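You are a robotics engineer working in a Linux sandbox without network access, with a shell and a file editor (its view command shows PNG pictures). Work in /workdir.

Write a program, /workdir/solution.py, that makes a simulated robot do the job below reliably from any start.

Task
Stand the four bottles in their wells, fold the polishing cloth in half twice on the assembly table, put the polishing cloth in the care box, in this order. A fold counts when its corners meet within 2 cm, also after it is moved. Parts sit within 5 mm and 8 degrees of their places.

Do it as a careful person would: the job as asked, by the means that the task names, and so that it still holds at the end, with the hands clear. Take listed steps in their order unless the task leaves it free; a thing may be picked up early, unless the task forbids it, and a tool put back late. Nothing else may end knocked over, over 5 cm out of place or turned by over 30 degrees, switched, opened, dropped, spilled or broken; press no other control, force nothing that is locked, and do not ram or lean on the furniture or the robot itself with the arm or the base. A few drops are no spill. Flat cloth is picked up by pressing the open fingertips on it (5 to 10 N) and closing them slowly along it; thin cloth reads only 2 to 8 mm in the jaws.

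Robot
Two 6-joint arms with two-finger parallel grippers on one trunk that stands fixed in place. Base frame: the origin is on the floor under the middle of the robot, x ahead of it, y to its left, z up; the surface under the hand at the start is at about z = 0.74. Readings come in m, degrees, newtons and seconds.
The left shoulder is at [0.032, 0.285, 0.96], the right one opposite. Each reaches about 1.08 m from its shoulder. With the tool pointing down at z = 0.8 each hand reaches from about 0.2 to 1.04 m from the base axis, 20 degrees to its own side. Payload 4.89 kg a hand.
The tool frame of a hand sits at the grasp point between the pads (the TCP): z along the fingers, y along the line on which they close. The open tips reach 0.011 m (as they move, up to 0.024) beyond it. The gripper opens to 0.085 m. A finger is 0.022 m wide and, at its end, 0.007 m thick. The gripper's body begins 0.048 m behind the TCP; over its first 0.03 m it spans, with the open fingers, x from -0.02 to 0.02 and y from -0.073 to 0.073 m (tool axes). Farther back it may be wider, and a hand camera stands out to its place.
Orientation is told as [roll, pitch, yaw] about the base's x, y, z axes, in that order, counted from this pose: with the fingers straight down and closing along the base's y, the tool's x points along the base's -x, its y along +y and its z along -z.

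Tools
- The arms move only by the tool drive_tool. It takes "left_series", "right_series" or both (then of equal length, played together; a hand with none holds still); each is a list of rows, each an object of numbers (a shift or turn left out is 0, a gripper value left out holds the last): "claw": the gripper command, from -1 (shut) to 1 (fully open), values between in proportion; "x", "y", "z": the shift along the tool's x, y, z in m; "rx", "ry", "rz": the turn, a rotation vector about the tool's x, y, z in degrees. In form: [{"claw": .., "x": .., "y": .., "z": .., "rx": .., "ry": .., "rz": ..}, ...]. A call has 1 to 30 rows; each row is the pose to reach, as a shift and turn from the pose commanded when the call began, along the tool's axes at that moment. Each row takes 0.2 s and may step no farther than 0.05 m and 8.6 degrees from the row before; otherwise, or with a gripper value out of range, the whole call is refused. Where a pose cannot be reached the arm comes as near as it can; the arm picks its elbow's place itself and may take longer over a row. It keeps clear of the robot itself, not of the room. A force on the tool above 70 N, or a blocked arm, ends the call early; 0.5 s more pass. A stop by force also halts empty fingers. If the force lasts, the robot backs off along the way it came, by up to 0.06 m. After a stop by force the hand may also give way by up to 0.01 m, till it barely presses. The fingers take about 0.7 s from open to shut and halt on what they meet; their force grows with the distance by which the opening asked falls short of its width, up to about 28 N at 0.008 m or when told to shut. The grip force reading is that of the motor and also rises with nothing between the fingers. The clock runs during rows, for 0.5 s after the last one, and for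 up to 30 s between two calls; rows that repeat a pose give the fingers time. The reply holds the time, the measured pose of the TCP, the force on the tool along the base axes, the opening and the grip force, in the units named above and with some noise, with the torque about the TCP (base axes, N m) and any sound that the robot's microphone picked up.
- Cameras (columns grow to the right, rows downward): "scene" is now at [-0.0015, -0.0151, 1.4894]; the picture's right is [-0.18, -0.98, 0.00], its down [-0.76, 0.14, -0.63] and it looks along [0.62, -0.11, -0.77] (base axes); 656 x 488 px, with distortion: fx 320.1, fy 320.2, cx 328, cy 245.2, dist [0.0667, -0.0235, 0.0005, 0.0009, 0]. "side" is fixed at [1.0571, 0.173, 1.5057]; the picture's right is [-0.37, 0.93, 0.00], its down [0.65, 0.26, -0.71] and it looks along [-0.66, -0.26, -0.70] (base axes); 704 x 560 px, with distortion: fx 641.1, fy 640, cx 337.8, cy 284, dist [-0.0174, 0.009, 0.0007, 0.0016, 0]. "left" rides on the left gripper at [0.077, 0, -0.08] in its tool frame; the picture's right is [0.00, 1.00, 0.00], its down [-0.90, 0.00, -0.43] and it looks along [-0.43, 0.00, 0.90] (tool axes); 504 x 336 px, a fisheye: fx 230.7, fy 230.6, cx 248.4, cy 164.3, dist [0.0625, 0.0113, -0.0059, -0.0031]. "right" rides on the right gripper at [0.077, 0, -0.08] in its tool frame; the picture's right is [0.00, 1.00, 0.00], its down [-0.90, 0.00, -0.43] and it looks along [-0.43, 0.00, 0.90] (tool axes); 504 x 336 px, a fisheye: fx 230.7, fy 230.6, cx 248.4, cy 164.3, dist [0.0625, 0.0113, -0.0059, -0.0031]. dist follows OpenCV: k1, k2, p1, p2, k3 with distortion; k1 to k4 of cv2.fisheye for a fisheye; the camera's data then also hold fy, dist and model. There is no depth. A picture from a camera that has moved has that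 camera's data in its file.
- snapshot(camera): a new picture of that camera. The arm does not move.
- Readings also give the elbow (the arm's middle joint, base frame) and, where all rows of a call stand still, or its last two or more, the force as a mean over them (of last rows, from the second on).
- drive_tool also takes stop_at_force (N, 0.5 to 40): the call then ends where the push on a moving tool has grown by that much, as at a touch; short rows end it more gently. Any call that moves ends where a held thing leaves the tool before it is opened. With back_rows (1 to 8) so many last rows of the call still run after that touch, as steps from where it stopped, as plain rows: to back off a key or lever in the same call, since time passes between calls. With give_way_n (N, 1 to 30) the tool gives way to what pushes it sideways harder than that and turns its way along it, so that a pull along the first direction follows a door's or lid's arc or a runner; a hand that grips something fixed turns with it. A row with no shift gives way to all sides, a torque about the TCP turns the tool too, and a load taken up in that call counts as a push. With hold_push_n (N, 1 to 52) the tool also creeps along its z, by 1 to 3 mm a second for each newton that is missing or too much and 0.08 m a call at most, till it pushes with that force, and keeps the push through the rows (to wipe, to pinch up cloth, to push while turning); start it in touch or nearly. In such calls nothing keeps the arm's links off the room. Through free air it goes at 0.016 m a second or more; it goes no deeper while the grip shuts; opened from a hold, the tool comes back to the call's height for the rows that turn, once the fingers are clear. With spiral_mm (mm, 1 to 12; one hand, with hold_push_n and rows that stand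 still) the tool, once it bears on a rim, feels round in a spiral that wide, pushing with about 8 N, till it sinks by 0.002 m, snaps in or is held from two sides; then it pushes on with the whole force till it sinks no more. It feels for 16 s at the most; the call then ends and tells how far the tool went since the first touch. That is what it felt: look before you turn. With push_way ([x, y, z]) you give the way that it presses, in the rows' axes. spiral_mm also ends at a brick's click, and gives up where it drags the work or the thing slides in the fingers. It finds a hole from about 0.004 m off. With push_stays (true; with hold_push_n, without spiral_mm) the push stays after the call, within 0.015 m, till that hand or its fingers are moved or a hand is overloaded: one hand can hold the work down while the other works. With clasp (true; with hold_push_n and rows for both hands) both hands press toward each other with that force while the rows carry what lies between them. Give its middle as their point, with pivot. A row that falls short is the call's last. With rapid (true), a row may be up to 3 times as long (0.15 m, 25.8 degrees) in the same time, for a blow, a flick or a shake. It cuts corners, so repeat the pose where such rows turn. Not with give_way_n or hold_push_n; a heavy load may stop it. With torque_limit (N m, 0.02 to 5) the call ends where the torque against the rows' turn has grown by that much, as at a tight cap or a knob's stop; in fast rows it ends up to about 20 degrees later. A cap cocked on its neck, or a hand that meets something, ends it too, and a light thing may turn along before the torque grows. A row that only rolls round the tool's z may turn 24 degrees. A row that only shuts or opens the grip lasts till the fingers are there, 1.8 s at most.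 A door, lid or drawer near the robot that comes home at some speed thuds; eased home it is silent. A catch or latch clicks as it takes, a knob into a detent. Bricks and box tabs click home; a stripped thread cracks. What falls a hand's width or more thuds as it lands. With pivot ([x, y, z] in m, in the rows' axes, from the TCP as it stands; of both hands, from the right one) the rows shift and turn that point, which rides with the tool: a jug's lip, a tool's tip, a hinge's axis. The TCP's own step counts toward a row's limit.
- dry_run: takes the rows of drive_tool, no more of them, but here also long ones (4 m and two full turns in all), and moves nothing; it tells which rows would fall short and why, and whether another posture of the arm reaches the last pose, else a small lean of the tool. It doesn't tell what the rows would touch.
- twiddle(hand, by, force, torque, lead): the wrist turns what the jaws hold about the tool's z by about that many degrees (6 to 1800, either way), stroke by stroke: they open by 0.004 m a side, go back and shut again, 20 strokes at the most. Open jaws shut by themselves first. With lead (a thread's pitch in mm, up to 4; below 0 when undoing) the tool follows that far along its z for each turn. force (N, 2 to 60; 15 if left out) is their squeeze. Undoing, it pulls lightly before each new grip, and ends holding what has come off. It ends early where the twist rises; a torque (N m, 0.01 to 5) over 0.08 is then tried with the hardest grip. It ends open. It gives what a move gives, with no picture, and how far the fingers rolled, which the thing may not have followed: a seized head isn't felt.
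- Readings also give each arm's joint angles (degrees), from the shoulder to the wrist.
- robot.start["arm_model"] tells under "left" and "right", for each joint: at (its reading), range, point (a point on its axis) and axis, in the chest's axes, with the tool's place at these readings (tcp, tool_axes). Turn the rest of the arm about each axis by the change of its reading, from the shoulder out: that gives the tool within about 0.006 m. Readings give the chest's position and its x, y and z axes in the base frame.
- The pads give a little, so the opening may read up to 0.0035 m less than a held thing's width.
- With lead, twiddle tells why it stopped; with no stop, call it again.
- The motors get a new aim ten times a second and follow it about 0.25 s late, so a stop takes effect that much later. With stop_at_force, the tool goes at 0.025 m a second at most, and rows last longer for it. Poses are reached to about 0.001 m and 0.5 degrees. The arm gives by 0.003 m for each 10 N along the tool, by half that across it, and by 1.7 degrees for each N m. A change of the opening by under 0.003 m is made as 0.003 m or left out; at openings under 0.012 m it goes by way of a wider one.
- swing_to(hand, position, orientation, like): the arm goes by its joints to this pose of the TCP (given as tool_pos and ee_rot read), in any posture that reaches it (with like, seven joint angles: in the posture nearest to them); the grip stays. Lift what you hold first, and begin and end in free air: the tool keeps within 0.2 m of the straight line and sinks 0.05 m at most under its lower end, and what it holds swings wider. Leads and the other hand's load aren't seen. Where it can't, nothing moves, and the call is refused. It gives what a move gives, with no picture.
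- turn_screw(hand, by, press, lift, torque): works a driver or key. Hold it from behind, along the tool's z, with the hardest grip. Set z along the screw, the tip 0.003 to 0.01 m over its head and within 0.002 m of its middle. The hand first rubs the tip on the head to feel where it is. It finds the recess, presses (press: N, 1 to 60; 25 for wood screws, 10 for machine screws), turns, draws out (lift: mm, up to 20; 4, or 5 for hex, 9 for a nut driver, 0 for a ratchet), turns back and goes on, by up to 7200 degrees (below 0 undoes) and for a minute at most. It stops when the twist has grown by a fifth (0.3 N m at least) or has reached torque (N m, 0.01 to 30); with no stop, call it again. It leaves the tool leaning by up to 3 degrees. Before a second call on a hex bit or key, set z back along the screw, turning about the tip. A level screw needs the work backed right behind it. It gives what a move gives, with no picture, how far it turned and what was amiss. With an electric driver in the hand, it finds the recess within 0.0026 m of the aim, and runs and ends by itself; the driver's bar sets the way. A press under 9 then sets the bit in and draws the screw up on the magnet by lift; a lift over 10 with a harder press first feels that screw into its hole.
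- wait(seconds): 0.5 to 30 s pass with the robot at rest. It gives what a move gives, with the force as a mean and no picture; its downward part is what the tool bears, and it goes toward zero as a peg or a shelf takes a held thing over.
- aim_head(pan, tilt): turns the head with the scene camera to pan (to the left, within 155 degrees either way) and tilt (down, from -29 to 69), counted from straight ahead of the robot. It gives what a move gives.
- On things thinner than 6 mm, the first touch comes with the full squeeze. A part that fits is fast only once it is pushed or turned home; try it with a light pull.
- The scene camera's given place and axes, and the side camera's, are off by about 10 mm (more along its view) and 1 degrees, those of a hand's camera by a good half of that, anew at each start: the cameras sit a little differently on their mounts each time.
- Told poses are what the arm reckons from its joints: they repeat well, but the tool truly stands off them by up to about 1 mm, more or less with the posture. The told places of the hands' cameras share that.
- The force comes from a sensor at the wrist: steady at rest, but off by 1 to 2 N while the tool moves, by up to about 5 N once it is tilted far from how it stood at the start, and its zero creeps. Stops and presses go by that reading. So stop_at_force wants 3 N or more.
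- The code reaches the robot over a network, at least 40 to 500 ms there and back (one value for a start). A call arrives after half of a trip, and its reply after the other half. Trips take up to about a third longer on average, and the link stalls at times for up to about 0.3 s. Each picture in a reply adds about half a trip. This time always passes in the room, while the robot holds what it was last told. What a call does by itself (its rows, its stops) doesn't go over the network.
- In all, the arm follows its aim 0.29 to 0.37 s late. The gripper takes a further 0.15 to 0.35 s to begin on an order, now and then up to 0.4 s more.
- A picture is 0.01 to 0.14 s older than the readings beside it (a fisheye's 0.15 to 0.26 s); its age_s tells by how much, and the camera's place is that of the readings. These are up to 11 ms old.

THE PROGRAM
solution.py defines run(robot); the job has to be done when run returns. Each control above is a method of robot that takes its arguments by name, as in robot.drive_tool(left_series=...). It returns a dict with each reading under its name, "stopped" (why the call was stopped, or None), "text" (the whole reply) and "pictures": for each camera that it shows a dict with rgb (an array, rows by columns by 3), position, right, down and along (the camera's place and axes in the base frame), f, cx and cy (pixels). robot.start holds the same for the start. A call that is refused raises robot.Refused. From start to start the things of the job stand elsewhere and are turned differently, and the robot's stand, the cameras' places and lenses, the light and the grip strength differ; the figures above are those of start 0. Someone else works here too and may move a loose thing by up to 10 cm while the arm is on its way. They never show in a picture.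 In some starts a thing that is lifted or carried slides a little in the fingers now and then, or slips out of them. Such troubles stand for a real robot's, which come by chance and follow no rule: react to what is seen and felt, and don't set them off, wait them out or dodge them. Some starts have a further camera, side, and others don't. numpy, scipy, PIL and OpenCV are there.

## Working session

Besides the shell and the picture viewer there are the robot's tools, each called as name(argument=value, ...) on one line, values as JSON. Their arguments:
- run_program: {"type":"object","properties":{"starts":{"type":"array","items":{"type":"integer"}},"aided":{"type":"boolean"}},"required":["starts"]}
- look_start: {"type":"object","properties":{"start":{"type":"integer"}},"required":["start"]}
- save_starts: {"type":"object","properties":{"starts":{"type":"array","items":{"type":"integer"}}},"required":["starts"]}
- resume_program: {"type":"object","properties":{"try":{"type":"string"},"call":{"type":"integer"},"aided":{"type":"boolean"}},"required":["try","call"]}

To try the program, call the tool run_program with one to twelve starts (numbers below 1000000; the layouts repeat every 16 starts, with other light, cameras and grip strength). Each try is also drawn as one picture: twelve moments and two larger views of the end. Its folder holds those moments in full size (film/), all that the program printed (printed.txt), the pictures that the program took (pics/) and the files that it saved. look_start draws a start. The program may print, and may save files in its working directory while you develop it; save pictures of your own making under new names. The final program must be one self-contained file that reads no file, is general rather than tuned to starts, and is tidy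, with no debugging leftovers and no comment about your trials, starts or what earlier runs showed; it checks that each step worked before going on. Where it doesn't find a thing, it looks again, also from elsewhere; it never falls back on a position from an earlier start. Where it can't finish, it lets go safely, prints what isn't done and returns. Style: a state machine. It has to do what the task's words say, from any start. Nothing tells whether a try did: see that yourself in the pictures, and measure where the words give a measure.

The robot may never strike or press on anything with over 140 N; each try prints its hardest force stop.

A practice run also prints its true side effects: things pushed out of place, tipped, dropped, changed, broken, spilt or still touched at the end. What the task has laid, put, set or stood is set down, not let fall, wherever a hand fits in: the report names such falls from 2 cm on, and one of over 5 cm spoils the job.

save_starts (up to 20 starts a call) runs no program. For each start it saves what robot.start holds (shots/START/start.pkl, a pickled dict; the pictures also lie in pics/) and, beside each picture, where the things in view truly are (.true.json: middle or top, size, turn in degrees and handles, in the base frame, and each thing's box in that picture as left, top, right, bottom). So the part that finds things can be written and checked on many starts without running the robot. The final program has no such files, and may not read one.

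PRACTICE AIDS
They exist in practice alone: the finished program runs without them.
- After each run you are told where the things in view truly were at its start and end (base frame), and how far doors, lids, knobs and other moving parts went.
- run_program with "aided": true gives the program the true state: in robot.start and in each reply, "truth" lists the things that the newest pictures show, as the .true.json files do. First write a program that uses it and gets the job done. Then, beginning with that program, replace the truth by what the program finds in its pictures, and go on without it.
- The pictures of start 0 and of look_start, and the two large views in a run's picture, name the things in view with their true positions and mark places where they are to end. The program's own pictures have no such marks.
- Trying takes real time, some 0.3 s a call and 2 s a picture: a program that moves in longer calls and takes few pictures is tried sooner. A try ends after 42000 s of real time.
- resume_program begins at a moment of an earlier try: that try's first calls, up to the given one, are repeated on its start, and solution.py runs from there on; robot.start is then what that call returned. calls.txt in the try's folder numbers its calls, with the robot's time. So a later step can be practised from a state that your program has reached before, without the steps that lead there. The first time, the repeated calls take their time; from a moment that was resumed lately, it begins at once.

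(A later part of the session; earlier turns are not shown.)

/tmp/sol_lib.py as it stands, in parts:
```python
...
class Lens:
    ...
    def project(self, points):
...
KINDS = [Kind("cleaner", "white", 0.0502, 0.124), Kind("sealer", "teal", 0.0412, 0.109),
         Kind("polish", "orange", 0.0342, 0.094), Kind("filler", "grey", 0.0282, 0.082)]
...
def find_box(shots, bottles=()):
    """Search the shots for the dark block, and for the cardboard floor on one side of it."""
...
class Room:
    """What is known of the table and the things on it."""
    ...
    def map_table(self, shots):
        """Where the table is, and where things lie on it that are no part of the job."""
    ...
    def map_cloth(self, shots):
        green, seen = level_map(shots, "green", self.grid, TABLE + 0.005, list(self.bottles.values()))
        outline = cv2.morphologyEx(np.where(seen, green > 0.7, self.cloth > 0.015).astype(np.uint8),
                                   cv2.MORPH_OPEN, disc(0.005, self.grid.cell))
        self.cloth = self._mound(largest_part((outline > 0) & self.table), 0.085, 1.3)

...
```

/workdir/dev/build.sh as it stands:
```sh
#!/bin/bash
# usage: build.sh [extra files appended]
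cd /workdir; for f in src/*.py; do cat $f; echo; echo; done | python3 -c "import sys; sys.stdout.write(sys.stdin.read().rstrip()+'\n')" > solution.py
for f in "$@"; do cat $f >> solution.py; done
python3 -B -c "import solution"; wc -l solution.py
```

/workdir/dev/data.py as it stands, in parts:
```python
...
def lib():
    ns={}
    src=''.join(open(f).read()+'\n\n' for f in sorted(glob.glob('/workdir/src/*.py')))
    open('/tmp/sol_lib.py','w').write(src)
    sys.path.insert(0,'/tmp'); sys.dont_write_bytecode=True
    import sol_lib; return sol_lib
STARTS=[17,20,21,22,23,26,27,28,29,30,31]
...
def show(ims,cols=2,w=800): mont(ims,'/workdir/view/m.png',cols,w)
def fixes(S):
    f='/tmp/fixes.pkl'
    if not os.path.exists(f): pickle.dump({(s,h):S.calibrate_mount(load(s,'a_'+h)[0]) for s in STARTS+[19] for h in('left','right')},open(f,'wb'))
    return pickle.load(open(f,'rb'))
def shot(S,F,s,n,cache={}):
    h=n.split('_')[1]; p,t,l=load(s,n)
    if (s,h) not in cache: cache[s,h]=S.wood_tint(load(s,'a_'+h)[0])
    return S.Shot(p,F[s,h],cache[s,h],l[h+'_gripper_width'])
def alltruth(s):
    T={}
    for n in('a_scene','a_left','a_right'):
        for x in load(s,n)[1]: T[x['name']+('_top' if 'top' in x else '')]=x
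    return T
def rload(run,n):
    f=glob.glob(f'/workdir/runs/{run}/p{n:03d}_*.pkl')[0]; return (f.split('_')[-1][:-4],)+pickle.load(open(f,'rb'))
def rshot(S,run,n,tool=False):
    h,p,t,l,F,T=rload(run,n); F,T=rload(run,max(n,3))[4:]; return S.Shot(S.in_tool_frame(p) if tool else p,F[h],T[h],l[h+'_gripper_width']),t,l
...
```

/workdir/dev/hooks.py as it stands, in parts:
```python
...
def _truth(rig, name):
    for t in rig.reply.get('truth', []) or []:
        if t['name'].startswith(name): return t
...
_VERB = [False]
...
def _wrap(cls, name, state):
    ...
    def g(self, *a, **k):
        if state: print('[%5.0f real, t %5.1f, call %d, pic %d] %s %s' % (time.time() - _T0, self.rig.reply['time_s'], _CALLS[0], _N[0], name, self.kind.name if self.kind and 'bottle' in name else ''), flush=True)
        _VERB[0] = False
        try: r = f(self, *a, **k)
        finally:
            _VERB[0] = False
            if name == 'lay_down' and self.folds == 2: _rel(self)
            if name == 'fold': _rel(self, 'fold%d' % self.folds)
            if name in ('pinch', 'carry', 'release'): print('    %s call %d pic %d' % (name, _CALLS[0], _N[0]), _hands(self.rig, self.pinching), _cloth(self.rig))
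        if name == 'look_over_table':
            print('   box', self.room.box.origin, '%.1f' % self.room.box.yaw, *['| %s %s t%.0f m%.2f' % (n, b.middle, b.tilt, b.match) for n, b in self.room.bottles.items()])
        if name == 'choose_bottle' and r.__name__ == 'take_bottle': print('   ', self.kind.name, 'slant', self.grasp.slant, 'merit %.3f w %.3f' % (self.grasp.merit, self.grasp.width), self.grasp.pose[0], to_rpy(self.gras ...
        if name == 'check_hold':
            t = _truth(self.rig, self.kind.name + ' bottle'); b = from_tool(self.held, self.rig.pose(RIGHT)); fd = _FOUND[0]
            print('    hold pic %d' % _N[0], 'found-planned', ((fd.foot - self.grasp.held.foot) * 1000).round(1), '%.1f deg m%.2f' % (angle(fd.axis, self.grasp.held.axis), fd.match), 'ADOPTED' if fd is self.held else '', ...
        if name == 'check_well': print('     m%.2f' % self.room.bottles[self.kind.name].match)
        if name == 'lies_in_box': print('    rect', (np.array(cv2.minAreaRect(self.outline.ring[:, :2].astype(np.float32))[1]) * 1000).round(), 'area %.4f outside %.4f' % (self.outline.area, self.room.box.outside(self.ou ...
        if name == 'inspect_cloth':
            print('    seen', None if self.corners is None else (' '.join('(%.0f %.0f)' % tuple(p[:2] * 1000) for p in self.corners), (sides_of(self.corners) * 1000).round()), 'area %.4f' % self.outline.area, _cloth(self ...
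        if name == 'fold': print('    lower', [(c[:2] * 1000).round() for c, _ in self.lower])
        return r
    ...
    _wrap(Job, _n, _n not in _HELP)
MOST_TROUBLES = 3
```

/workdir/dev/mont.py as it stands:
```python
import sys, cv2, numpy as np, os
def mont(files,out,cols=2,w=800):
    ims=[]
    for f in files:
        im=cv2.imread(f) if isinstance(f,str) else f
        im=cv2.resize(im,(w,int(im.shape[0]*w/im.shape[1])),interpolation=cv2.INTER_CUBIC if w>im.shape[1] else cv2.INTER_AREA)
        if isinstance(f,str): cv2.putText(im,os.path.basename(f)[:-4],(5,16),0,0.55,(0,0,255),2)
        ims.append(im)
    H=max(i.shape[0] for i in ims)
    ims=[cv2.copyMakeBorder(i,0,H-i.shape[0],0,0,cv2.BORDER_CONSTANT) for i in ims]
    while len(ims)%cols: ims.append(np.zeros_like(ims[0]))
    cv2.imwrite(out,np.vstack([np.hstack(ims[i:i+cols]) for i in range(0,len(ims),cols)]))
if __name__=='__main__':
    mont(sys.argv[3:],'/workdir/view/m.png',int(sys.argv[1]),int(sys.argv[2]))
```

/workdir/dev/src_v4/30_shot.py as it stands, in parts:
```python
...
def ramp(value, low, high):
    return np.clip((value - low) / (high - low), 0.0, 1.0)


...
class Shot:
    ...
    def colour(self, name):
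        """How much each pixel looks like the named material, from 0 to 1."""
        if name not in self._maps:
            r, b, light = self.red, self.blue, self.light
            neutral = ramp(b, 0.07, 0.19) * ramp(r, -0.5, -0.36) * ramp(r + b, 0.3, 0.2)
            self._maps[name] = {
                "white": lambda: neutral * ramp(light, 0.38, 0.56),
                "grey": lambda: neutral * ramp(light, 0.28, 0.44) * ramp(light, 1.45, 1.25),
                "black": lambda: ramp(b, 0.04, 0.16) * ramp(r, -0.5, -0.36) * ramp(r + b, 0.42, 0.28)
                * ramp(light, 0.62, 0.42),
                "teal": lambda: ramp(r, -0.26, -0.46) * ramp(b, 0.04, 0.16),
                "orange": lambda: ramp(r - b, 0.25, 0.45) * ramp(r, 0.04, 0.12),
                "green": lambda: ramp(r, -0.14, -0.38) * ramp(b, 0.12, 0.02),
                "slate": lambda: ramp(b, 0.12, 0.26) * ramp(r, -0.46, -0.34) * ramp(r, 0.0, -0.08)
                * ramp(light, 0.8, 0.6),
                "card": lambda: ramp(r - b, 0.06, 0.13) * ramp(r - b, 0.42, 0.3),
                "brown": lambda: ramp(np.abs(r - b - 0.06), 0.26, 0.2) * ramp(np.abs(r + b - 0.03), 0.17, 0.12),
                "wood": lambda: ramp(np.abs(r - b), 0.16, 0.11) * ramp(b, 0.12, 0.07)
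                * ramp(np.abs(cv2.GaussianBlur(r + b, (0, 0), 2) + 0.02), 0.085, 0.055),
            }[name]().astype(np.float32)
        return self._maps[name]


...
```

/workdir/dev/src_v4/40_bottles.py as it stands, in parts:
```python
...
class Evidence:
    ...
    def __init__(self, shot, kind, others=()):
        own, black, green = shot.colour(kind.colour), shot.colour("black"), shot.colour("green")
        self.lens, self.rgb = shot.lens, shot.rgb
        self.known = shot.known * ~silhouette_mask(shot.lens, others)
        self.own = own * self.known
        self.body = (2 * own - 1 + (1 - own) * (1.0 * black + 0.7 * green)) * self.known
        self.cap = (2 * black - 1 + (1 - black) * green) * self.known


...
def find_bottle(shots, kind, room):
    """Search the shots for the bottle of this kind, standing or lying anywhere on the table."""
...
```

```bash
cd /workdir; cat > dev/t_survey.py <<'E'
import sys,time; sys.path.insert(0,'/workdir/dev')
from data import *
S=lib(); F=fixes(S)
def cases():
    for s in STARTS:
        yield str(s),[shot(S,F,s,n) for n in ('a_right','a_left')],[shot(S,F,s,n) for n in ('d_right','e_right','f_right')],alltruth(s)
    for r in sorted(os.listdir('/workdir/runs')):
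        if os.path.exists(f'/workdir/runs/{r}/p005_right.pkl') and 'survey' in open(f'/workdir/runs/{r}/printed.txt').read()[:300] and r[:3]>'014':
            T={}
            for n in (5,4,3,2,1):
                for x in rload(r,n)[2] or []: T[x['name']]=x
            yield r,[rshot(S,r,n)[0] for n in (2,1)],[rshot(S,r,n)[0] for n in (3,4,5)],T
part=int(sys.argv[1])
for i,(name,ov,shots,T) in enumerate(cases()):
    if i%2!=part: continue
    room=S.Room(); room.box=room.board=S.find_box(ov); room.map_table(ov); room.map_cloth(shots); o=[]
    for k in S.KINDS:
        b=S.find_bottle(shots,k,room); x=T.get(k.name+' bottle')
        if b is None: o.append(k.name+' NONE'); continue
        room.bottles[k.name]=b
        o.append('%s e%4.1f t%2.0f m%.2f'%(k.name[:3],np.linalg.norm(b.middle-x['centre'])*1000 if x else -1,b.tilt-(x['tilt'] if x else 0),b.match))
    print('%-12s'%name,' | '.join(o),flush=True)
E
export OMP_NUM_THREADS=1 OPENBLAS_NUM_THREADS=1; (python3 dev/t_survey.py 0 > /tmp/a0 & sleep 3; python3 dev/t_survey.py 1 > /tmp/a1; wait); sort /tmp/a0 /tmp/a1
python3 - <<'E'
p='src/40_bottles.py'; s=open(p).read()
s=s.replace('''self.cap = (2 * black - 1 + (1 - black) * green) * self.known''','''self.cap = (2 * black - 1 + (1 - black) * (green + (1.6 - 0.6 * own) * shot.colour("glare"))) * self.known''')
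open(p,'w').write(s)
p='src/30_shot.py'; s=open(p).read()
s=s.replace('''                "black":''','''                "glare": lambda: neutral * ramp(light, 1.05, 0.85),
                "black":''')
open(p,'w').write(s)
E
(python3 dev/t_survey.py 0 > /tmp/b0 & sleep 3; python3 dev/t_survey.py 1 > /tmp/b1; wait); echo; sort /tmp/b0 /tmp/b1
```

```text
015_start0   cle e 1.3 t 0 m0.62 | sea e 1.5 t 0 m0.66 | pol e 1.6 t 0 m0.70 | fil e 2.5 t 0 m0.70
051_start33  cle e 2.2 t 0 m0.80 | sea e 3.2 t 0 m0.84 | pol e 2.3 t 0 m0.67 | fil e 2.6 t 0 m0.87
054_start34  cle e 0.9 t 0 m0.55 | sea e 2.1 t 0 m0.80 | pol e 2.2 t 0 m0.46 | fil e 3.6 t 0 m0.63
054_start37  cle e 1.3 t 0 m0.81 | sea e 1.8 t 0 m0.59 | pol e 2.6 t 0 m0.61 | fil e251.9 t48 m0.67
054_start44  cle e 1.9 t 0 m0.80 | sea e 1.8 t 0 m0.90 | pol e 1.6 t 0 m0.75 | fil e 1.1 t 0 m0.82
17           cle e 2.9 t 0 m0.60 | sea e 3.6 t 0 m0.87 | pol e 1.5 t 0 m0.80 | fil e 2.0 t 0 m0.84
20           cle e 0.7 t 0 m0.48 | sea e 1.8 t 0 m0.85 | pol e 2.1 t 0 m0.82 | fil e 2.6 t 0 m0.91
21           cle e 1.4 t 0 m0.71 | sea e 1.2 t 0 m0.82 | pol e 1.4 t 0 m0.84 | fil e 0.8 t 0 m0.82
22           cle e 1.2 t 0 m0.64 | sea e 2.8 t 0 m0.84 | pol e 0.8 t 0 m0.77 | fil e 1.2 t 0 m0.80
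23           cleaner NONE | sea e 1.0 t 0 m0.86 | pol e 0.6 t 0 m0.80 | fil e 1.6 t 0 m0.87
26           cle e 3.1 t 0 m0.51 | sea e 2.4 t 0 m0.83 | pol e 2.8 t 0 m0.78 | fil e 2.6 t 0 m0.89
27           cle e 1.1 t 0 m0.87 | sea e 0.7 t 0 m0.71 | pol e 5.2 t 0 m0.75 | fil e 0.5 t 0 m0.57
28           cle e 0.4 t 0 m0.78 | sea e 1.4 t 0 m0.90 | pol e 0.4 t 0 m0.82 | fil e 4.3 t 0 m0.85
29           cle e 1.7 t 0 m0.81 | sea e 0.6 t 0 m0.82 | pol e 0.3 t 0 m0.83 | fil e 1.0 t 0 m0.83
30           cle e 1.4 t 0 m0.81 | sea e 1.1 t 0 m0.81 | pol e 1.9 t 0 m0.85 | fil e 0.8 t 0 m0.89
31           cle e 0.5 t 0 m0.58 | sea e 1.9 t 0 m0.84 | pol e 0.8 t 0 m0.88 | fil e 1.3 t 0 m0.82

015_start0   cle e 1.3 t 0 m0.64 | sea e 1.5 t 0 m0.75 | pol e 1.6 t 0 m0.77 | fil e 2.5 t 0 m0.76
051_start33  cle e 2.2 t 0 m0.82 | sea e 3.2 t 0 m0.85 | pol e 2.3 t 0 m0.76 | fil e 2.6 t 0 m0.88
054_start34  cle e 0.9 t 0 m0.56 | sea e 2.1 t 0 m0.80 | pol e 2.2 t 0 m0.68 | fil e 3.6 t 0 m0.71
054_start37  cle e 1.3 t 0 m0.83 | sea e 1.8 t 0 m0.68 | pol e 2.6 t 0 m0.70 | fil e 2.0 t 0 m0.79
054_start44  cle e 2.2 t 0 m0.82 | sea e 1.8 t 0 m0.91 | pol e 1.5 t 0 m0.78 | fil e 1.1 t 0 m0.83
17           cle e 2.9 t 0 m0.61 | sea e 3.6 t 0 m0.88 | pol e 1.5 t 0 m0.81 | fil e 2.0 t 0 m0.85
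20           cle e 0.7 t 0 m0.59 | sea e 1.8 t 0 m0.86 | pol e 1.3 t 0 m0.83 | fil e 2.6 t 0 m0.93
21           cle e 1.4 t 0 m0.72 | sea e 1.2 t 0 m0.82 | pol e 1.4 t 0 m0.85 | fil e 0.8 t 0 m0.85
22           cle e 1.1 t 0 m0.65 | sea e 2.9 t 0 m0.84 | pol e 0.8 t 0 m0.80 | fil e 1.2 t 0 m0.81
23           cleaner NONE | sea e 1.0 t 0 m0.87 | pol e 0.6 t 0 m0.81 | fil e 1.6 t 0 m0.88
26           cle e 3.1 t 0 m0.56 | sea e 2.4 t 0 m0.83 | pol e 2.8 t 0 m0.79 | fil e 2.6 t 0 m0.90
27           cle e 1.1 t 0 m0.87 | sea e 0.7 t 0 m0.73 | pol e 5.2 t 0 m0.77 | fil e 0.5 t 0 m0.60
28           cle e 0.4 t 0 m0.79 | sea e 1.5 t 0 m0.91 | pol e 0.4 t 0 m0.83 | fil e 4.3 t 0 m0.86
29           cle e 1.7 t 0 m0.82 | sea e 0.6 t 0 m0.82 | pol e 0.3 t 0 m0.84 | fil e 1.0 t 0 m0.84
30           cle e 1.4 t 0 m0.82 | sea e 1.1 t 0 m0.81 | pol e 1.9 t 0 m0.86 | fil e 0.8 t 0 m0.91
31           cle e 0.5 t 0 m0.60 | sea e 1.9 t 0 m0.84 | pol e 0.8 t 0 m0.89 | fil e 1.3 t 0 m0.83
```

```bash
cd /workdir; cat > /tmp/t6.py <<'E'
import sys,time; sys.path.insert(0,'/workdir/dev')
from data import *
S=lib(); F=fixes(S); K=S.KINDS[0]
ims=[]
for name,shots,T in [(s,[shot(S,F,s,n) for n in ('d_right','e_right','f_right')],alltruth(s)) for s in (23,26,20)]+[(34,[rshot(S,'054_start34',n)[0] for n in (3,4,5)],{x['name']:x for x in rload('054_start34',4)[2]})]:
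    x=T['cleaner bottle']; print(name,x['centre'],x['tilt'])
    for sh in shots:
        u=sh.lens.project(np.array(x['centre'])).astype(int); u=np.clip(u,[60,60],[443,275])
        sl=(slice(u[1]-60,u[1]+60),slice(u[0]-60,u[0]+60))
        ims+=[sh.rgb.astype(np.uint8)[...,::-1][sl].copy(), cv2.applyColorMap((S.ramp(sh.blue[sl],-0.1,0.3)*255).astype(np.uint8),cv2.COLORMAP_JET)]
show(ims,6,280)
E
python3 /tmp/t6.py
```

```text
23 [0.661, -0.225, 0.814] 0
26 [0.829, -0.2, 0.765] 90
20 [0.823, -0.061, 0.765] 90
34 [0.801, -0.075, 0.814] 0
```

View /workdir/view/m.png

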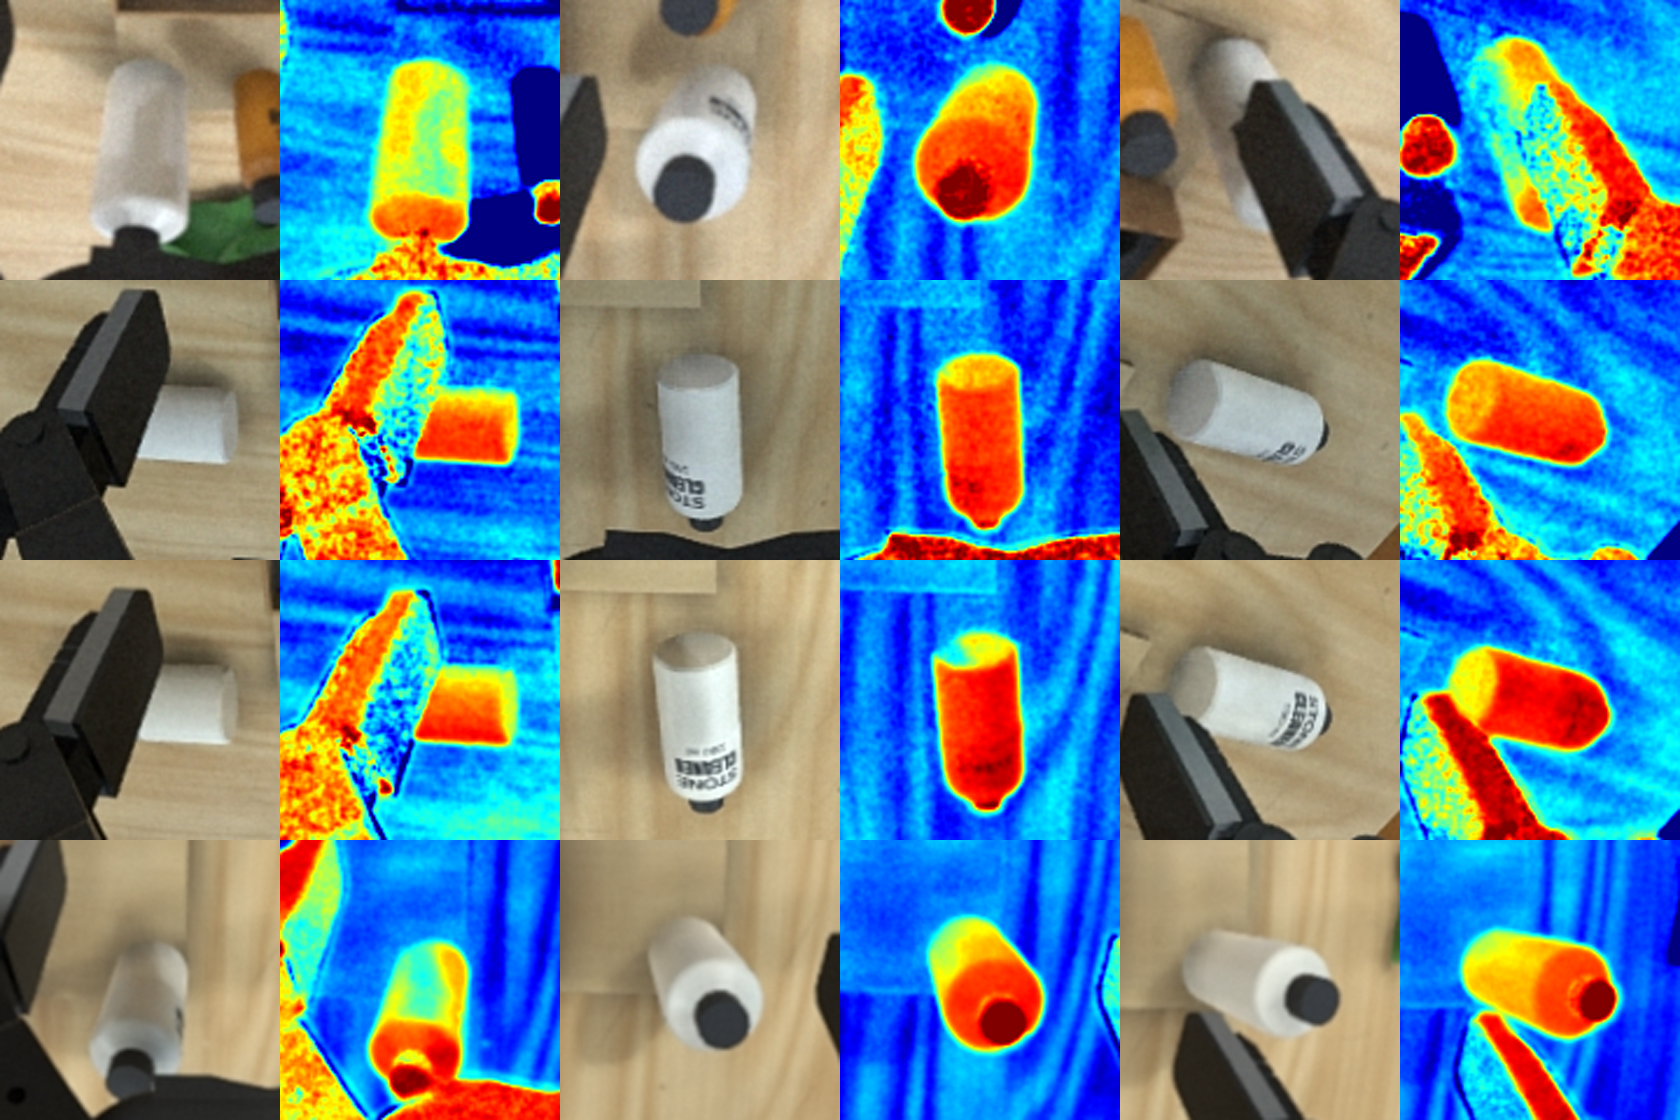

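```bash
cd /workdir; export OMP_NUM_THREADS=1 OPENBLAS_NUM_THREADS=1; sed -i 's/neutral = ramp(b, 0.07, 0.19)/neutral = ramp(b, 0.05, 0.14)/' src/30_shot.py; (python3 dev/t_survey.py 0 > /tmp/b0 & sleep 3; python3 dev/t_survey.py 1 > /tmp/b1; wait); echo; sort /tmp/b0 /tmp/b1
```

```text
015_start0   cle e 1.3 t 0 m0.81 | sea e 1.5 t 0 m0.75 | pol e 1.6 t 0 m0.78 | fil e 2.5 t 0 m0.73
051_start33  cle e 2.2 t 0 m0.92 | sea e 3.1 t 0 m0.85 | pol e 2.3 t 0 m0.77 | fil e 2.6 t 0 m0.92
054_start34  cle e 0.9 t 0 m0.81 | sea e 2.1 t 0 m0.80 | pol e 2.2 t 0 m0.69 | fil e 3.6 t 0 m0.71
054_start37  cle e 1.3 t 0 m0.94 | sea e 1.8 t 0 m0.68 | pol e 2.6 t 0 m0.71 | fil e 2.0 t 0 m0.73
054_start44  cle e 2.3 t 0 m0.93 | sea e 1.8 t 0 m0.91 | pol e 1.5 t 0 m0.79 | fil e 1.1 t 0 m0.83
17           cle e 2.9 t 0 m0.80 | sea e 3.6 t 0 m0.88 | pol e 1.5 t 0 m0.81 | fil e 2.0 t 0 m0.90
20           cle e 0.7 t 0 m0.75 | sea e 1.8 t 0 m0.86 | pol e 1.3 t 0 m0.84 | fil e 2.5 t 0 m0.90
21           cle e 1.4 t 0 m0.88 | sea e 1.2 t 0 m0.82 | pol e 1.4 t 0 m0.85 | fil e 0.8 t 0 m0.83
22           cle e 1.1 t 0 m0.82 | sea e 2.9 t 0 m0.85 | pol e 0.8 t 0 m0.80 | fil e 1.2 t 0 m0.89
23           cle e 1.0 t 0 m0.67 | sea e 1.1 t 0 m0.87 | pol e 0.6 t 0 m0.82 | fil e 1.6 t 0 m0.93
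26           cle e 3.1 t 0 m0.67 | sea e 2.4 t 0 m0.83 | pol e 2.9 t 0 m0.79 | fil e 2.6 t 0 m0.92
27           cle e 1.1 t 0 m0.93 | sea e 0.7 t 0 m0.74 | pol e 5.1 t 0 m0.78 | fil e 0.5 t 0 m0.66
28           cle e 0.3 t 0 m0.91 | sea e 1.4 t 0 m0.92 | pol e 0.4 t 0 m0.84 | fil e 4.6 t 0 m0.88
29           cle e 1.7 t 0 m0.92 | sea e 0.6 t 0 m0.82 | pol e 0.3 t 0 m0.85 | fil e 1.0 t 0 m0.88
30           cle e 1.4 t 0 m0.94 | sea e 1.1 t 0 m0.82 | pol e 1.9 t 0 m0.86 | fil e 0.8 t 0 m0.92
31           cle e 0.5 t 0 m0.87 | sea e 1.8 t 0 m0.85 | pol e 0.8 t 0 m0.89 | fil e 1.3 t 0 m0.91
```

```bash
cd /workdir; python3 - <<'E'
p='dev/hooks.py'; s=open(p).read()
s=s.replace('''        _VERB[0] = False
        try: r''','''        _VERB[0] = False
        if state and name not in ('finish', 'free_hands', 'put_bottle_back', 'put_cloth_down') and (time.time() - _T0 > 3900 or name == 'drag_cloth' and _NODRAG): print('   DEV STOP'); return self.finish
        try: r''')
s=s.replace("MOST_TROUBLES = 3","MOST_TROUBLES = 3; _NODRAG = True")
s=s.replace("        if name == 'check_well':","        if name == 'make_room': print('    slid', self.kind.name, _truth(self.rig, self.kind.name + ' bottle'))\n        if name == 'check_well':")
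open(p,'w').write(s)
E
dev/build.sh dev/hooks.py
```

```text
2330 solution.py
```

run_program(starts=[60], aided=true)

```text
start 60: the program ran to its end; ended at 447 s after 197 calls; force stops 0; side effects: none; picture: runs/063_start60/film.png
truly, at the start (base frame, m): sealer bottle middle [0.409, -0.124, 0.761], turned -167.0 degrees; cleaner bottle middle [0.4, -0.264, 0.814], turned 177.0 degrees; polish bottle middle [0.585, -0.231, 0.799], turned 86.0 degrees; filler bottle middle [0.378, -0.157, 0.754], turned 15.0 degrees; polishing cloth middle [0.534, -0.053, 0.764], its own corners [[0.563, 0.038, 0.745], [0.555, -0.068, 0.742], [0.414, -0.011, 0.743], [0.644, -0.068, 0.751]], 22% lying open; assembly table top [0.71, -0.24, 0.74], turned -90.0 degrees; care box top [0.484, -0.435, 0.756], turned -90.0 degrees; care box middle [0.52, -0.435, 0.774], turned -90.0 degrees; care kit board middle [0.52, -0.38, 0.746], turned -90.0 degrees
truly, at the end (base frame, m): sealer bottle middle [0.637, -0.351, 0.81], turned 108.0 degrees; cleaner bottle middle [0.637, -0.411, 0.818], turned -163.0 degrees; polish bottle middle [0.636, -0.47, 0.803], turned 85.0 degrees; filler bottle middle [0.637, -0.519, 0.797], turned -104.0 degrees; polishing cloth middle [0.489, -0.406, 0.769], its own corners [[0.418, -0.328, 0.78], [0.414, -0.329, 0.759], [0.421, -0.325, 0.766], [0.42, -0.328, 0.771]], 26% lying open; assembly table top [0.71, -0.24, 0.74], turned -90.0 degrees; care box top [0.484, -0.434, 0.756], turned -90.0 degrees; care box middle [0.52, -0.434, 0.774], turned -90.0 degrees; care kit board middle [0.52, -0.38, 0.746], turned -90.0 degrees
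66 12) open 0.53 top 0.762
    lower [array([420., 137.]), array([ 430., -184.])]
[ 1789 real, t 362.6, call 158, pic 51] inspect_cloth 
    seen ('(433 -182) (584 -165) (579 155) (421 149)', array([152., 320., 158., 332.])) area 0.0522 CLOTH (430 -184 3) (416 136 3) (423 148 8) (421 -166 12) open 0.53 top 0.762
[ 1806 real, t 365.0, call 161, pic 53] second_fold 
    pinch call 168 pic 54 l(481 -160 29)F(0.1 3.9 14.0)w8.8 CLOTH (442 -183 9) (413 120 3) (420 132 8) (430 -169 31) open 0.50 top 0.773
    carry call 169 pic 54 l(481 -26 140)F(-0.3 0.3 0.7)w6.4 CLOTH (440 -51 129) (413 116 3) (420 128 8) (432 -8 147) open 0.32 top 0.887
    carry call 171 pic 55 l(475 97 43)F(-2.1 -1.9 1.1)w6.0 CLOTH (436 67 44) (413 116 3) (420 128 8) (422 109 43) open 0.28 top 0.791
  == fold2 c0-c1 [13. -1. 21.] c3-c1 [ 6.  1. 12.] c2-c1 [ 7. 13.  5.] max 15 CLOTH (426 115 24) (413 116 3) (420 129 8) (419 117 15) open 0.28 top 0.779
    lower [array([414., 131.])]
[ 2094 real, t 394.4, call 173, pic 55] inspect_cloth 
    seen ('(413 -29) (580 -27) (575 135) (416 129)', array([167., 162., 159., 158.])) area 0.0266 CLOTH (426 115 24) (413 116 3) (420 129 8) (419 117 15) open 0.28 top 0.779
[ 2111 real, t 398.6, call 176, pic 57] check_box 
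[ 2137 real, t 407.5, call 179, pic 58] stow_cloth 
    pinch call 184 pic 59 r(498 -16 31)F(0.9 1.3 14.3)w13.6 CLOTH (429 97 29) (415 103 3) (422 115 8) (422 101 15) open 0.25 top 0.781
    carry call 185 pic 59 r(491 -461 83)F(-0.2 -0.5 -0.3)w12.0 CLOTH (418 -371 41) (413 -368 19) (420 -359 25) (420 -370 31) open 0.21 top 0.832
    carry call 186 pic 59 r(491 -472 65)F(-0.1 -1.1 0.5)w12.0 CLOTH (418 -371 42) (413 -368 19) (420 -358 25) (420 -370 31) open 0.22 top 0.815
  ==  c0-c1 [ 5. -4. 21.] c3-c1 [ 7. -3. 12.] c2-c1 [7. 9. 6.] max 13 CLOTH (418 -371 40) (413 -367 19) (420 -358 25) (420 -370 31) open 0.27 top 0.791
[ 2451 real, t 430.0, call 188, pic 59] square_cloth 
    rect [164. 170.] area 0.0258 outside -0.0281 True
  == box c0-c1 [ 5. -4. 21.] c3-c1 [ 7. -3. 12.] c2-c1 [7. 9. 6.] max 13 CLOTH (418 -371 40) (413 -367 19) (420 -358 25) (420 -370 31) open 0.27 top 0.791
[ 2547 real, t 440.4, call 193, pic 60] check_result 
    rect [167. 166.] area 0.0256 outside -0.0024 True
  == box c0-c1 [ 4.  1. 21.] c3-c1 [ 6.  1. 12.] c2-c1 [7. 4. 7.] max 8 CLOTH (418 -328 40) (414 -329 19) (421 -325 26) (420 -328 31) open 0.26 top 0.791
[ 2557 real, t 442.8, call 195, pic 61] finish 
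[ 2557 real, t 442.8, call 195, pic 61] free_hands 
Done.
```

```bash
cd /workdir; grep -v "^      play" runs/063_start60/printed.txt | cut -c1-270 | sed -n 14,72p
```

```text
[  287 real, t  57.8, call 26, pic 10] take_bottle polish
    hold pic 12 found-planned [-0.5  0.  -1.3] 2.1 deg m0.71  w 0.0332 ('err', array([-0.6, -0.2, -1.7]), 0, 0.4)
[  351 real, t  72.6, call 33, pic 12] insert_bottle polish
    hold pic 13 found-planned [-0.3  0.  -1.9] 2.4 deg m0.71  w 0.0332 ('err', array([-0.7, -0.2, -1.9]), 0, 0.4)
[  444 real, t  89.9, call 41, pic 14] check_well 
     m0.82
[  448 real, t  89.9, call 42, pic 15] choose_bottle polish
[  449 real, t  89.9, call 42, pic 15] make_room 
    slid sealer {'name': 'sealer bottle', 'centre': [0.407, -0.124, 0.761], 'size': [0.042, 0.042, 0.109], 'yaw': -167.0, 'tilt': 90, 'foot_top_z': [0.731, 0.79]}
[  538 real, t 113.5, call 48, pic 16] survey 
   box [ 0.6351 -0.4347  0.    ] 0.1 | cleaner [ 0.6353 -0.4108  0.8176] t0 m0.89 | sealer [ 0.4051 -0.1231  0.7588] t90 m0.91 | polish [ 0.635  -0.469   0.8051] t0 m0.73 | filler [ 0.3767 -0.1574  0.754 ] t90 m0.85
[  580 real, t 123.1, call 54, pic 19] choose_bottle sealer
[  581 real, t 123.1, call 54, pic 19] make_room 
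    slid sealer {'name': 'sealer bottle', 'centre': [0.386, -0.038, 0.761], 'size': [0.042, 0.042, 0.109], 'yaw': -167.0, 'tilt': 90, 'foot_top_z': [0.731, 0.79]}
[  682 real, t 153.0, call 60, pic 20] survey 
   box [ 0.6351 -0.4345  0.    ] 0.0 | cleaner [ 0.6353 -0.4108  0.8175] t0 m0.89 | sealer [ 0.385  -0.0377  0.7598] t90 m0.78 | polish [ 0.635 -0.469  0.805] t0 m0.72 | filler [ 0.3763 -0.1574  0.7539] t90 m0.85
[  721 real, t 162.6, call 66, pic 23] choose_bottle sealer
    filler slant 50 merit 0.041 w 0.050 [ 0.3734 -0.1455  0.7685] [  0.  40. 104.]
[  722 real, t 162.6, call 66, pic 23] take_bottle filler
    hold pic 25 found-planned [ 0.1  0.  -2.8] 4.0 deg m0.63  w 0.0284 ('err', array([-0.2, -1.1,  0.8]), 90, 90.2)
[  776 real, t 182.8, call 73, pic 25] set_bottle_down filler
    hold pic 26 found-planned [-0.6  0.  -0.5] 0.0 deg m0.89  w 0.0284 ('err', array([-0.7, -0.4, -0.5]), 0, 0.3)
[  826 real, t 198.1, call 79, pic 26] choose_bottle filler
    filler slant 0 merit 0.041 w 0.050 [ 0.4   -0.175  0.798] [ 0.  0. 75.]
[  827 real, t 198.1, call 79, pic 26] take_bottle filler
    hold pic 28 found-planned [ 0.2 -0.  -2.2] 2.5 deg m0.98  w 0.0284 ('err', array([-0.3, -1.8,  0. ]), 0, 0.1)
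[  873 real, t 212.9, call 86, pic 28] insert_bottle filler
    hold pic 29 found-planned [ 0.5 -0.  -2.3] 2.3 deg m1.00  w 0.0284 ('err', array([-0.5, -0.9, -0.4]), 0, 0.4)
[  951 real, t 231.8, call 94, pic 30] check_well 
     m0.67
[  954 real, t 231.8, call 95, pic 31] choose_bottle filler
    sealer slant 45 merit 0.034 w 0.063 [ 0.3767 -0.0021  0.7669] [  0.  45. 103.]
[  955 real, t 231.8, call 95, pic 31] take_bottle sealer
    hold pic 33 found-planned [-0.5 -0.   1.2] 0.0 deg m0.59  w 0.0400 ('err', array([-0.2,  0.8,  0.7]), 90, 89.7)
[ 1000 real, t 247.1, call 102, pic 33] set_bottle_down sealer
    hold pic 34 found-planned [-0.7 -0.   1.3] 0.0 deg m0.45  w 0.0400 ('err', array([-0.3, -0.6,  0.3]), 1, 0.1)
[ 1065 real, t 261.9, call 108, pic 34] choose_bottle sealer
    sealer slant 0 merit 0.041 w 0.063 [0.375 0.025 0.811] [ -0.   0. 105.]
[ 1065 real, t 261.9, call 108, pic 34] take_bottle sealer
    hold pic 36 found-planned [-1.6  0.   3.2] 0.0 deg m0.33  w 0.0405 ('err', array([ 0.1, -1.1,  0.7]), 0, 0.3)
[ 1114 real, t 275.5, call 115, pic 36] insert_bottle sealer
    hold pic 37 found-planned [-1.6  0.   3.2] 0.0 deg m0.35  w 0.0405 ('err', array([ 0.2, -1.6,  0.5]), 0, 0.2)
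[ 1192 real, t 294.0, call 123, pic 38] check_well 
     m0.88
[ 1194 real, t 294.0, call 124, pic 39] choose_bottle sealer
[ 1194 real, t 294.0, call 124, pic 39] find_cloth 
[ 1207 real, t 298.4, call 127, pic 41] inspect_cloth 
    seen None area 0.0195 CLOTH (563 38 5) (555 -68 2) (414 -11 3) (644 -68 11) open 0.22 top 0.821
[ 1219 real, t 303.4, call 130, pic 43] spread_cloth 
    pinch call 137 pic 45 l(430 -23 27)F(0.7 0.0 6.9)w4.3 r(624 -66 24)F(-1.8 -1.7 8.5)w2.8 CLOTH (563 38 5) (554 -68 2) (415 -8 2) (644 -66 12) open 0.20 top 0.820
    carry call 138 pic 45 l(326 93 352)F(0.2 0.8 0.4)w4.1 r(325 -102 349)F(-0.1 -1.0 0.0)w2.8 CLOTH (280 -143 69) (288 85 49) (327 114 326) (325 -122 335) open 0.16 top 1.108
    carry call 140 pic 45 l(680 128 31)F(0.7 -0.1 0.4)w4.1 r(681 -138 33)F(-0.9 -0.1 -0.1)w2.8 CLOTH (419 -191 3) (401 131 3) (681 149 6) (681 -157 20) open 0.86 top 0.789
    release call 142 pic 45  CLOTH (418 -190 3) (401 131 3) (714 152 3) (727 -167 3) open 1.00 top 0.748
[ 1461 real, t 330.4, call 142, pic 45] inspect_cloth 
    seen ('(419 -186) (728 -166) (716 152) (401 132)', array([309., 318., 315., 318.])) area 0.0983 CLOTH (418 -190 3) (401 131 3) (714 152 3) (727 -167 3) open 1.00 top 0.748
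[ 1481 real, t 333.2, call 145, pic 47] first_fold 
    pinch call 152 pic 49 l(706 102 26)F(-1.2 0.2 11.5)w4.3 r(716 -118 26)F(-2.7 -1.1 10.1)w4.8 CLOTH (430 -184 3) (420 137 3) (709 147 15) (731 -158 13) open 0.94 top 0.762
    carry call 153 pic 49 l(566 100 139)F(0.1 0.6 -0.1)w4.1 r(574 -124 141)F(0.2 -0.9 -0.5)w4.1 CLOTH (430 -184 3) (420 137 3) (573 147 127) (574 -166 134) open 0.58 top 0.874
    carry call 156 pic 51 l(442 104 32)F(-0.3 -2.4 0.8)w4.1 r(441 -125 34)F(0.2 1.4 -0.4)w4.1 CLOTH (430 -184 3) (419 137 3) (452 146 34) (451 -165 33) open 0.51 top 0.774
```

View /workdir/runs/063_start60/film.png

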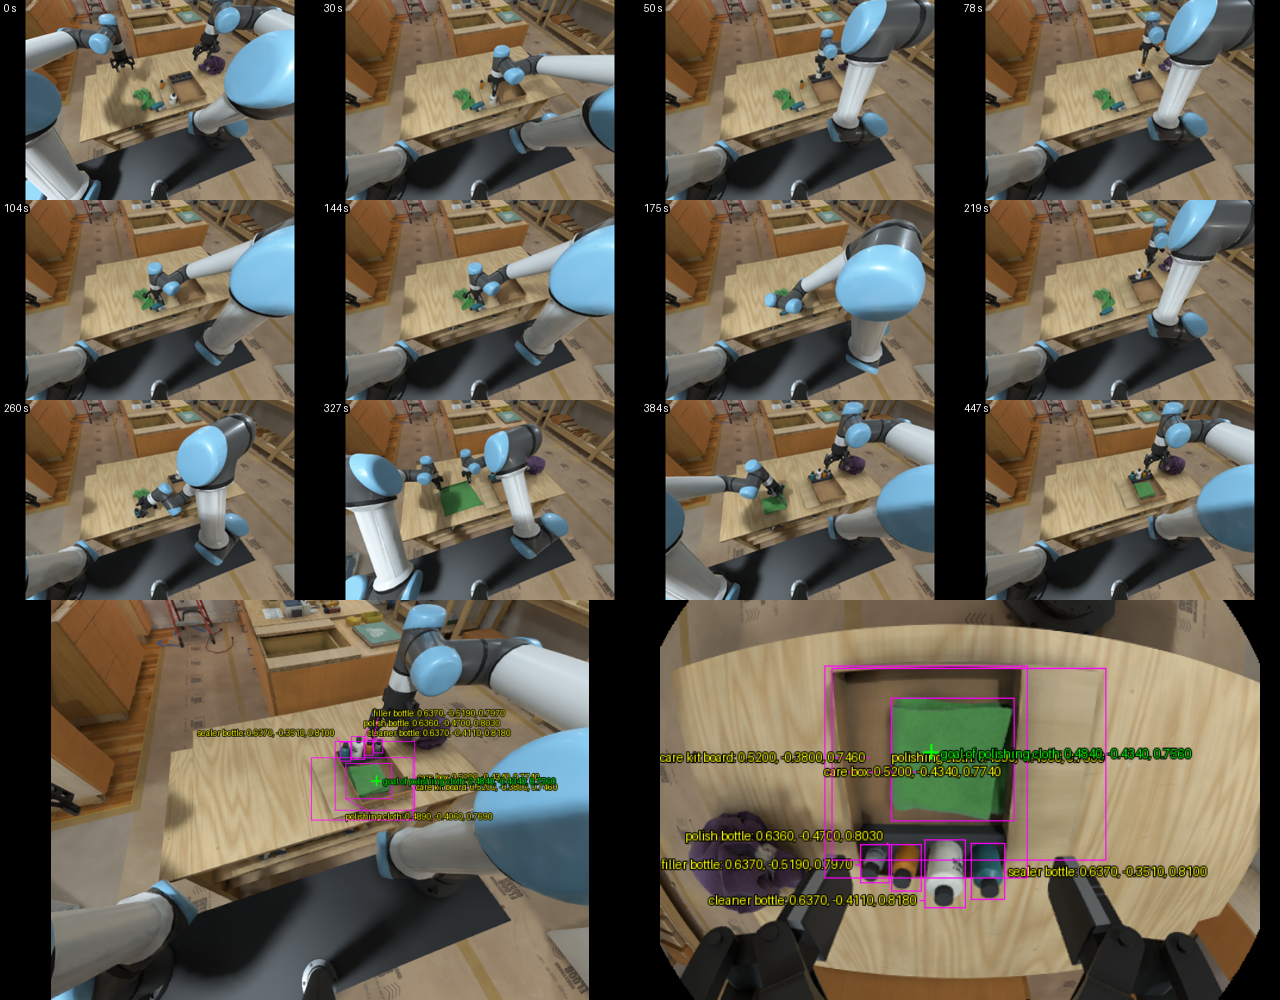

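```bash
cd /workdir; grep -n "make_room" -A4 runs/063_start60/printed.txt | cut -c1-200; sed -n 42,62p runs/063_start60/calls.txt | cut -c1-220; grep "== fold1" runs/063_start60/printed.txt | cut -c1-200
```

```text
25:[  449 real, t  89.9, call 42, pic 15] make_room 
26-      play {'stop_at_force': 3} r(408 -133 58)F(-0.3 0.1 0.8)w31.2 stopped in row 5 (right hand): the force on the tool changed by as muc
27-    slid sealer {'name': 'sealer bottle', 'centre': [0.407, -0.124, 0.761], 'size': [0.042, 0.042, 0.109], 'yaw': -167.0, 'tilt': 90, 'foot_top_z': [0.731, 0.79]}
28-[  538 real, t 113.5, call 48, pic 16] survey 
29-   box [ 0.6351 -0.4347  0.    ] 0.1 | cleaner [ 0.6353 -0.4108  0.8176] t0 m0.89 | sealer [ 0.4051 -0.1231  0.7588] t90 m0.91 | polish [ 0.635  -0.469   0.8051] t0 m0.73 | filler [ 0.3767 -0.1574 
--
31:[  581 real, t 123.1, call 54, pic 19] make_room 
32-      play {'stop_at_force': 3} r(408 -131 56)F(-0.1 -0.2 1.0)w31.2 stopped in row 5 (right hand): the force on the tool changed by as muc
33-    slid sealer {'name': 'sealer bottle', 'centre': [0.386, -0.038, 0.761], 'size': [0.042, 0.042, 0.109], 'yaw': -167.0, 'tilt': 90, 'foot_top_z': [0.731, 0.79]}
34-[  682 real, t 153.0, call 60, pic 20] survey 
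35-   box [ 0.6351 -0.4345  0.    ] 0.0 | cleaner [ 0.6353 -0.4108  0.8175] t0 m0.89 | sealer [ 0.385  -0.0377  0.7598] t90 m0.78 | polish [ 0.635 -0.469  0.805] t0 m0.72 | filler [ 0.3763 -0.1574  0.
42 90.3 s snapshot
43 103.9 s drive_tool
44 104.2 s snapshot
45 105.9 s drive_tool
46 108.1 s drive_tool
47 111.9 s drive_tool
48 113.5 s drive_tool
49 117.3 s drive_tool
50 117.7 s snapshot
51 120.3 s drive_tool
52 120.7 s snapshot
53 123.1 s drive_tool
54 123.5 s snapshot
55 143.5 s drive_tool
56 143.9 s snapshot
57 145.6 s drive_tool
58 147.6 s drive_tool
59 151.4 s drive_tool
60 153.0 s drive_tool
61 156.8 s drive_tool
62 157.2 s snapshot
  == fold1 c2-c1 [ 7. 12.  5.] c3-c0 [-9. 18.  9.] max 20 CLOTH (430 -184 3) (416 136 3) (423 148 8) (421 -166 12) open 0.53 top 0.762
```

View /workdir/start0/pics/000_side.png

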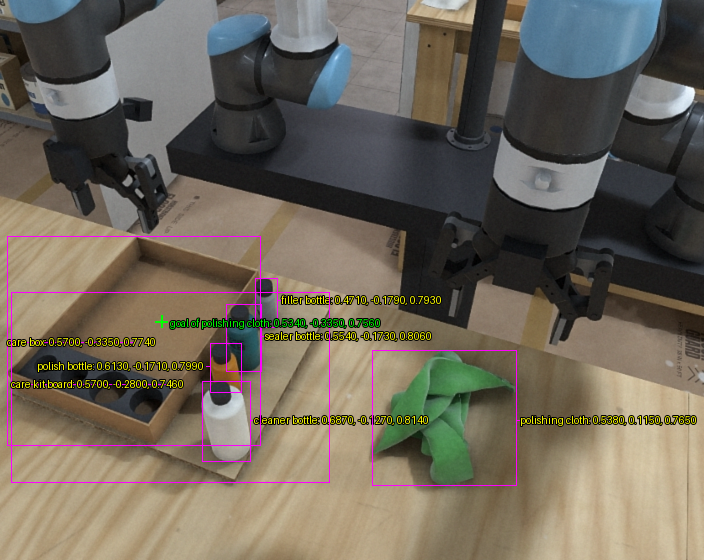

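```bash
cd /workdir; for r in runs/05[5-9]* runs/06[0-3]*; do echo "$r $(grep -h '^QUEUE' $r/printed.txt) $(grep -h '^ALLOW' $r/solution.py)"; grep -h "== fold\|^  ==" $r/printed.txt | cut -c1-150; done; for q in $(ls -t dev/queue/*.done | head -6); do echo "--- $q"; cat $q; done
```

```text
runs/055_start37 QUEUE j1.q 20:30:35 
  ==  c2-c1 [-8.  3.  5.] c3-c0 [-7. 14. 10.] max 16 CLOTH (378 -219 3) (370 103 3) (362 106 8) (371 -205 13) open 0.53 top 0.763
runs/056_start37 QUEUE j2a.q 20:43:10 
  ==  c2-c1 [0. 8. 8.] c3-c0 [12. 22. 12.] max 25 CLOTH (375 -221 3) (367 101 3) (367 109 11) (387 -199 15) open 0.52 top 0.757
runs/057_start37 QUEUE j2b.q 20:49:46 
  ==  c2-c1 [3. 7. 8.] c3-c0 [21. 19. 11.] max 28 CLOTH (367 -217 3) (364 103 3) (367 110 11) (388 -198 14) open 0.53 top 0.760
runs/058_start37 QUEUE k1.q 21:05:43 
  == fold1 c2-c1 [8. 6. 6.] c3-c0 [13. 16. 13.] max 21 CLOTH (373 -217 3) (370 104 3) (378 110 9) (386 -201 16) open 0.53 top 0.758
runs/059_start37 QUEUE k2a.q 21:10:43 
  == fold1 c2-c1 [6. 4. 5.] c3-c0 [15. 15. 12.] max 21 CLOTH (361 -212 3) (374 107 3) (380 111 8) (376 -197 15) open 0.52 top 0.759
runs/060_start37 QUEUE k2b.q 21:15:25 
runs/061_start37 QUEUE k2c.q 21:19:30 
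  == fold1 c2-c1 [3. 2. 6.] c3-c0 [11. 10.  9.] max 15 CLOTH (374 -223 3) (372 97 3) (375 99 9) (385 -213 12) open 0.52 top 0.758
runs/062_start37 QUEUE l1.q 21:59:30 ALLOW = [0.013, 0.004, 0.009, -0.004, 0.0]
  == fold1 c2-c1 [5. 7. 7.] c3-c0 [ 0. 16. 14.] max 16 CLOTH (374 -221 3) (374 98 3) (379 105 10) (374 -205 17) open 0.51 top 0.760
  == fold2 c0-c1 [ 4. -2. 20.] c3-c1 [ 2. -2. 12.] c2-c1 [5. 7. 6.] max 9 CLOTH (377 79 23) (373 81 3) (378 88 9) (375 79 15) open 0.27 top 0.779
runs/063_start60  ALLOW = [0.013, 0.004, 0.009, -0.004, 0.0]
  == fold1 c2-c1 [ 7. 12.  5.] c3-c0 [-9. 18.  9.] max 20 CLOTH (430 -184 3) (416 136 3) (423 148 8) (421 -166 12) open 0.53 top 0.762
  == fold2 c0-c1 [13. -1. 21.] c3-c1 [ 6.  1. 12.] c2-c1 [ 7. 13.  5.] max 15 CLOTH (426 115 24) (413 116 3) (420 129 8) (419 117 15) open 0.28 top 0.
  ==  c0-c1 [ 5. -4. 21.] c3-c1 [ 7. -3. 12.] c2-c1 [7. 9. 6.] max 13 CLOTH (418 -371 40) (413 -367 19) (420 -358 25) (420 -370 31) open 0.27 top 0.79
  == box c0-c1 [ 5. -4. 21.] c3-c1 [ 7. -3. 12.] c2-c1 [7. 9. 6.] max 13 CLOTH (418 -371 40) (413 -367 19) (420 -358 25) (420 -370 31) open 0.27 top 0
  == box c0-c1 [ 4.  1. 21.] c3-c1 [ 6.  1. 12.] c2-c1 [7. 4. 7.] max 8 CLOTH (418 -328 40) (414 -329 19) (421 -325 26) (420 -328 31) open 0.26 top 0.
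--- dev/queue/l1.q.done
def PROG(robot): fold12(robot, '054_start37', (0.66, -0.29))
--- dev/queue/k2c.q.done
def PROG(robot): vars(PINCHES[0]).update(width=0.047, lean=5); kprog(robot, '054_start37', (0.66, -0.29), flap=0.04, opening=0.05, back=[(0.055, 0.006), (0.07, 0.05)])
--- dev/queue/k2b.q.done
def PROG(robot): vars(PINCHES[0]).update(width=0.028, lean=8, inset=0.032); kprog(robot, '054_start37', (0.66, -0.29), flap=0.021, opening=0.03, back=[(0.035, 0.006), (0.06, 0.05)])
--- dev/queue/k2a.q.done
def PROG(robot): vars(PINCHES[0]).update(width=0.028, lean=8); kprog(robot, '054_start37', (0.66, -0.29), flap=0.021, opening=0.03, back=[(0.035, 0.006), (0.06, 0.05)])
--- dev/queue/k1.q.done
def PROG(robot): kprog(robot, '054_start37', (0.66, -0.29))
--- dev/queue/j2b.q.done
SINKING=[(0.68,0.09,6),(0.79,0.06,6),(0.915,0.026,8)]
def PROG(robot): fold1(robot, '054_start37', (0.66, -0.29))
```

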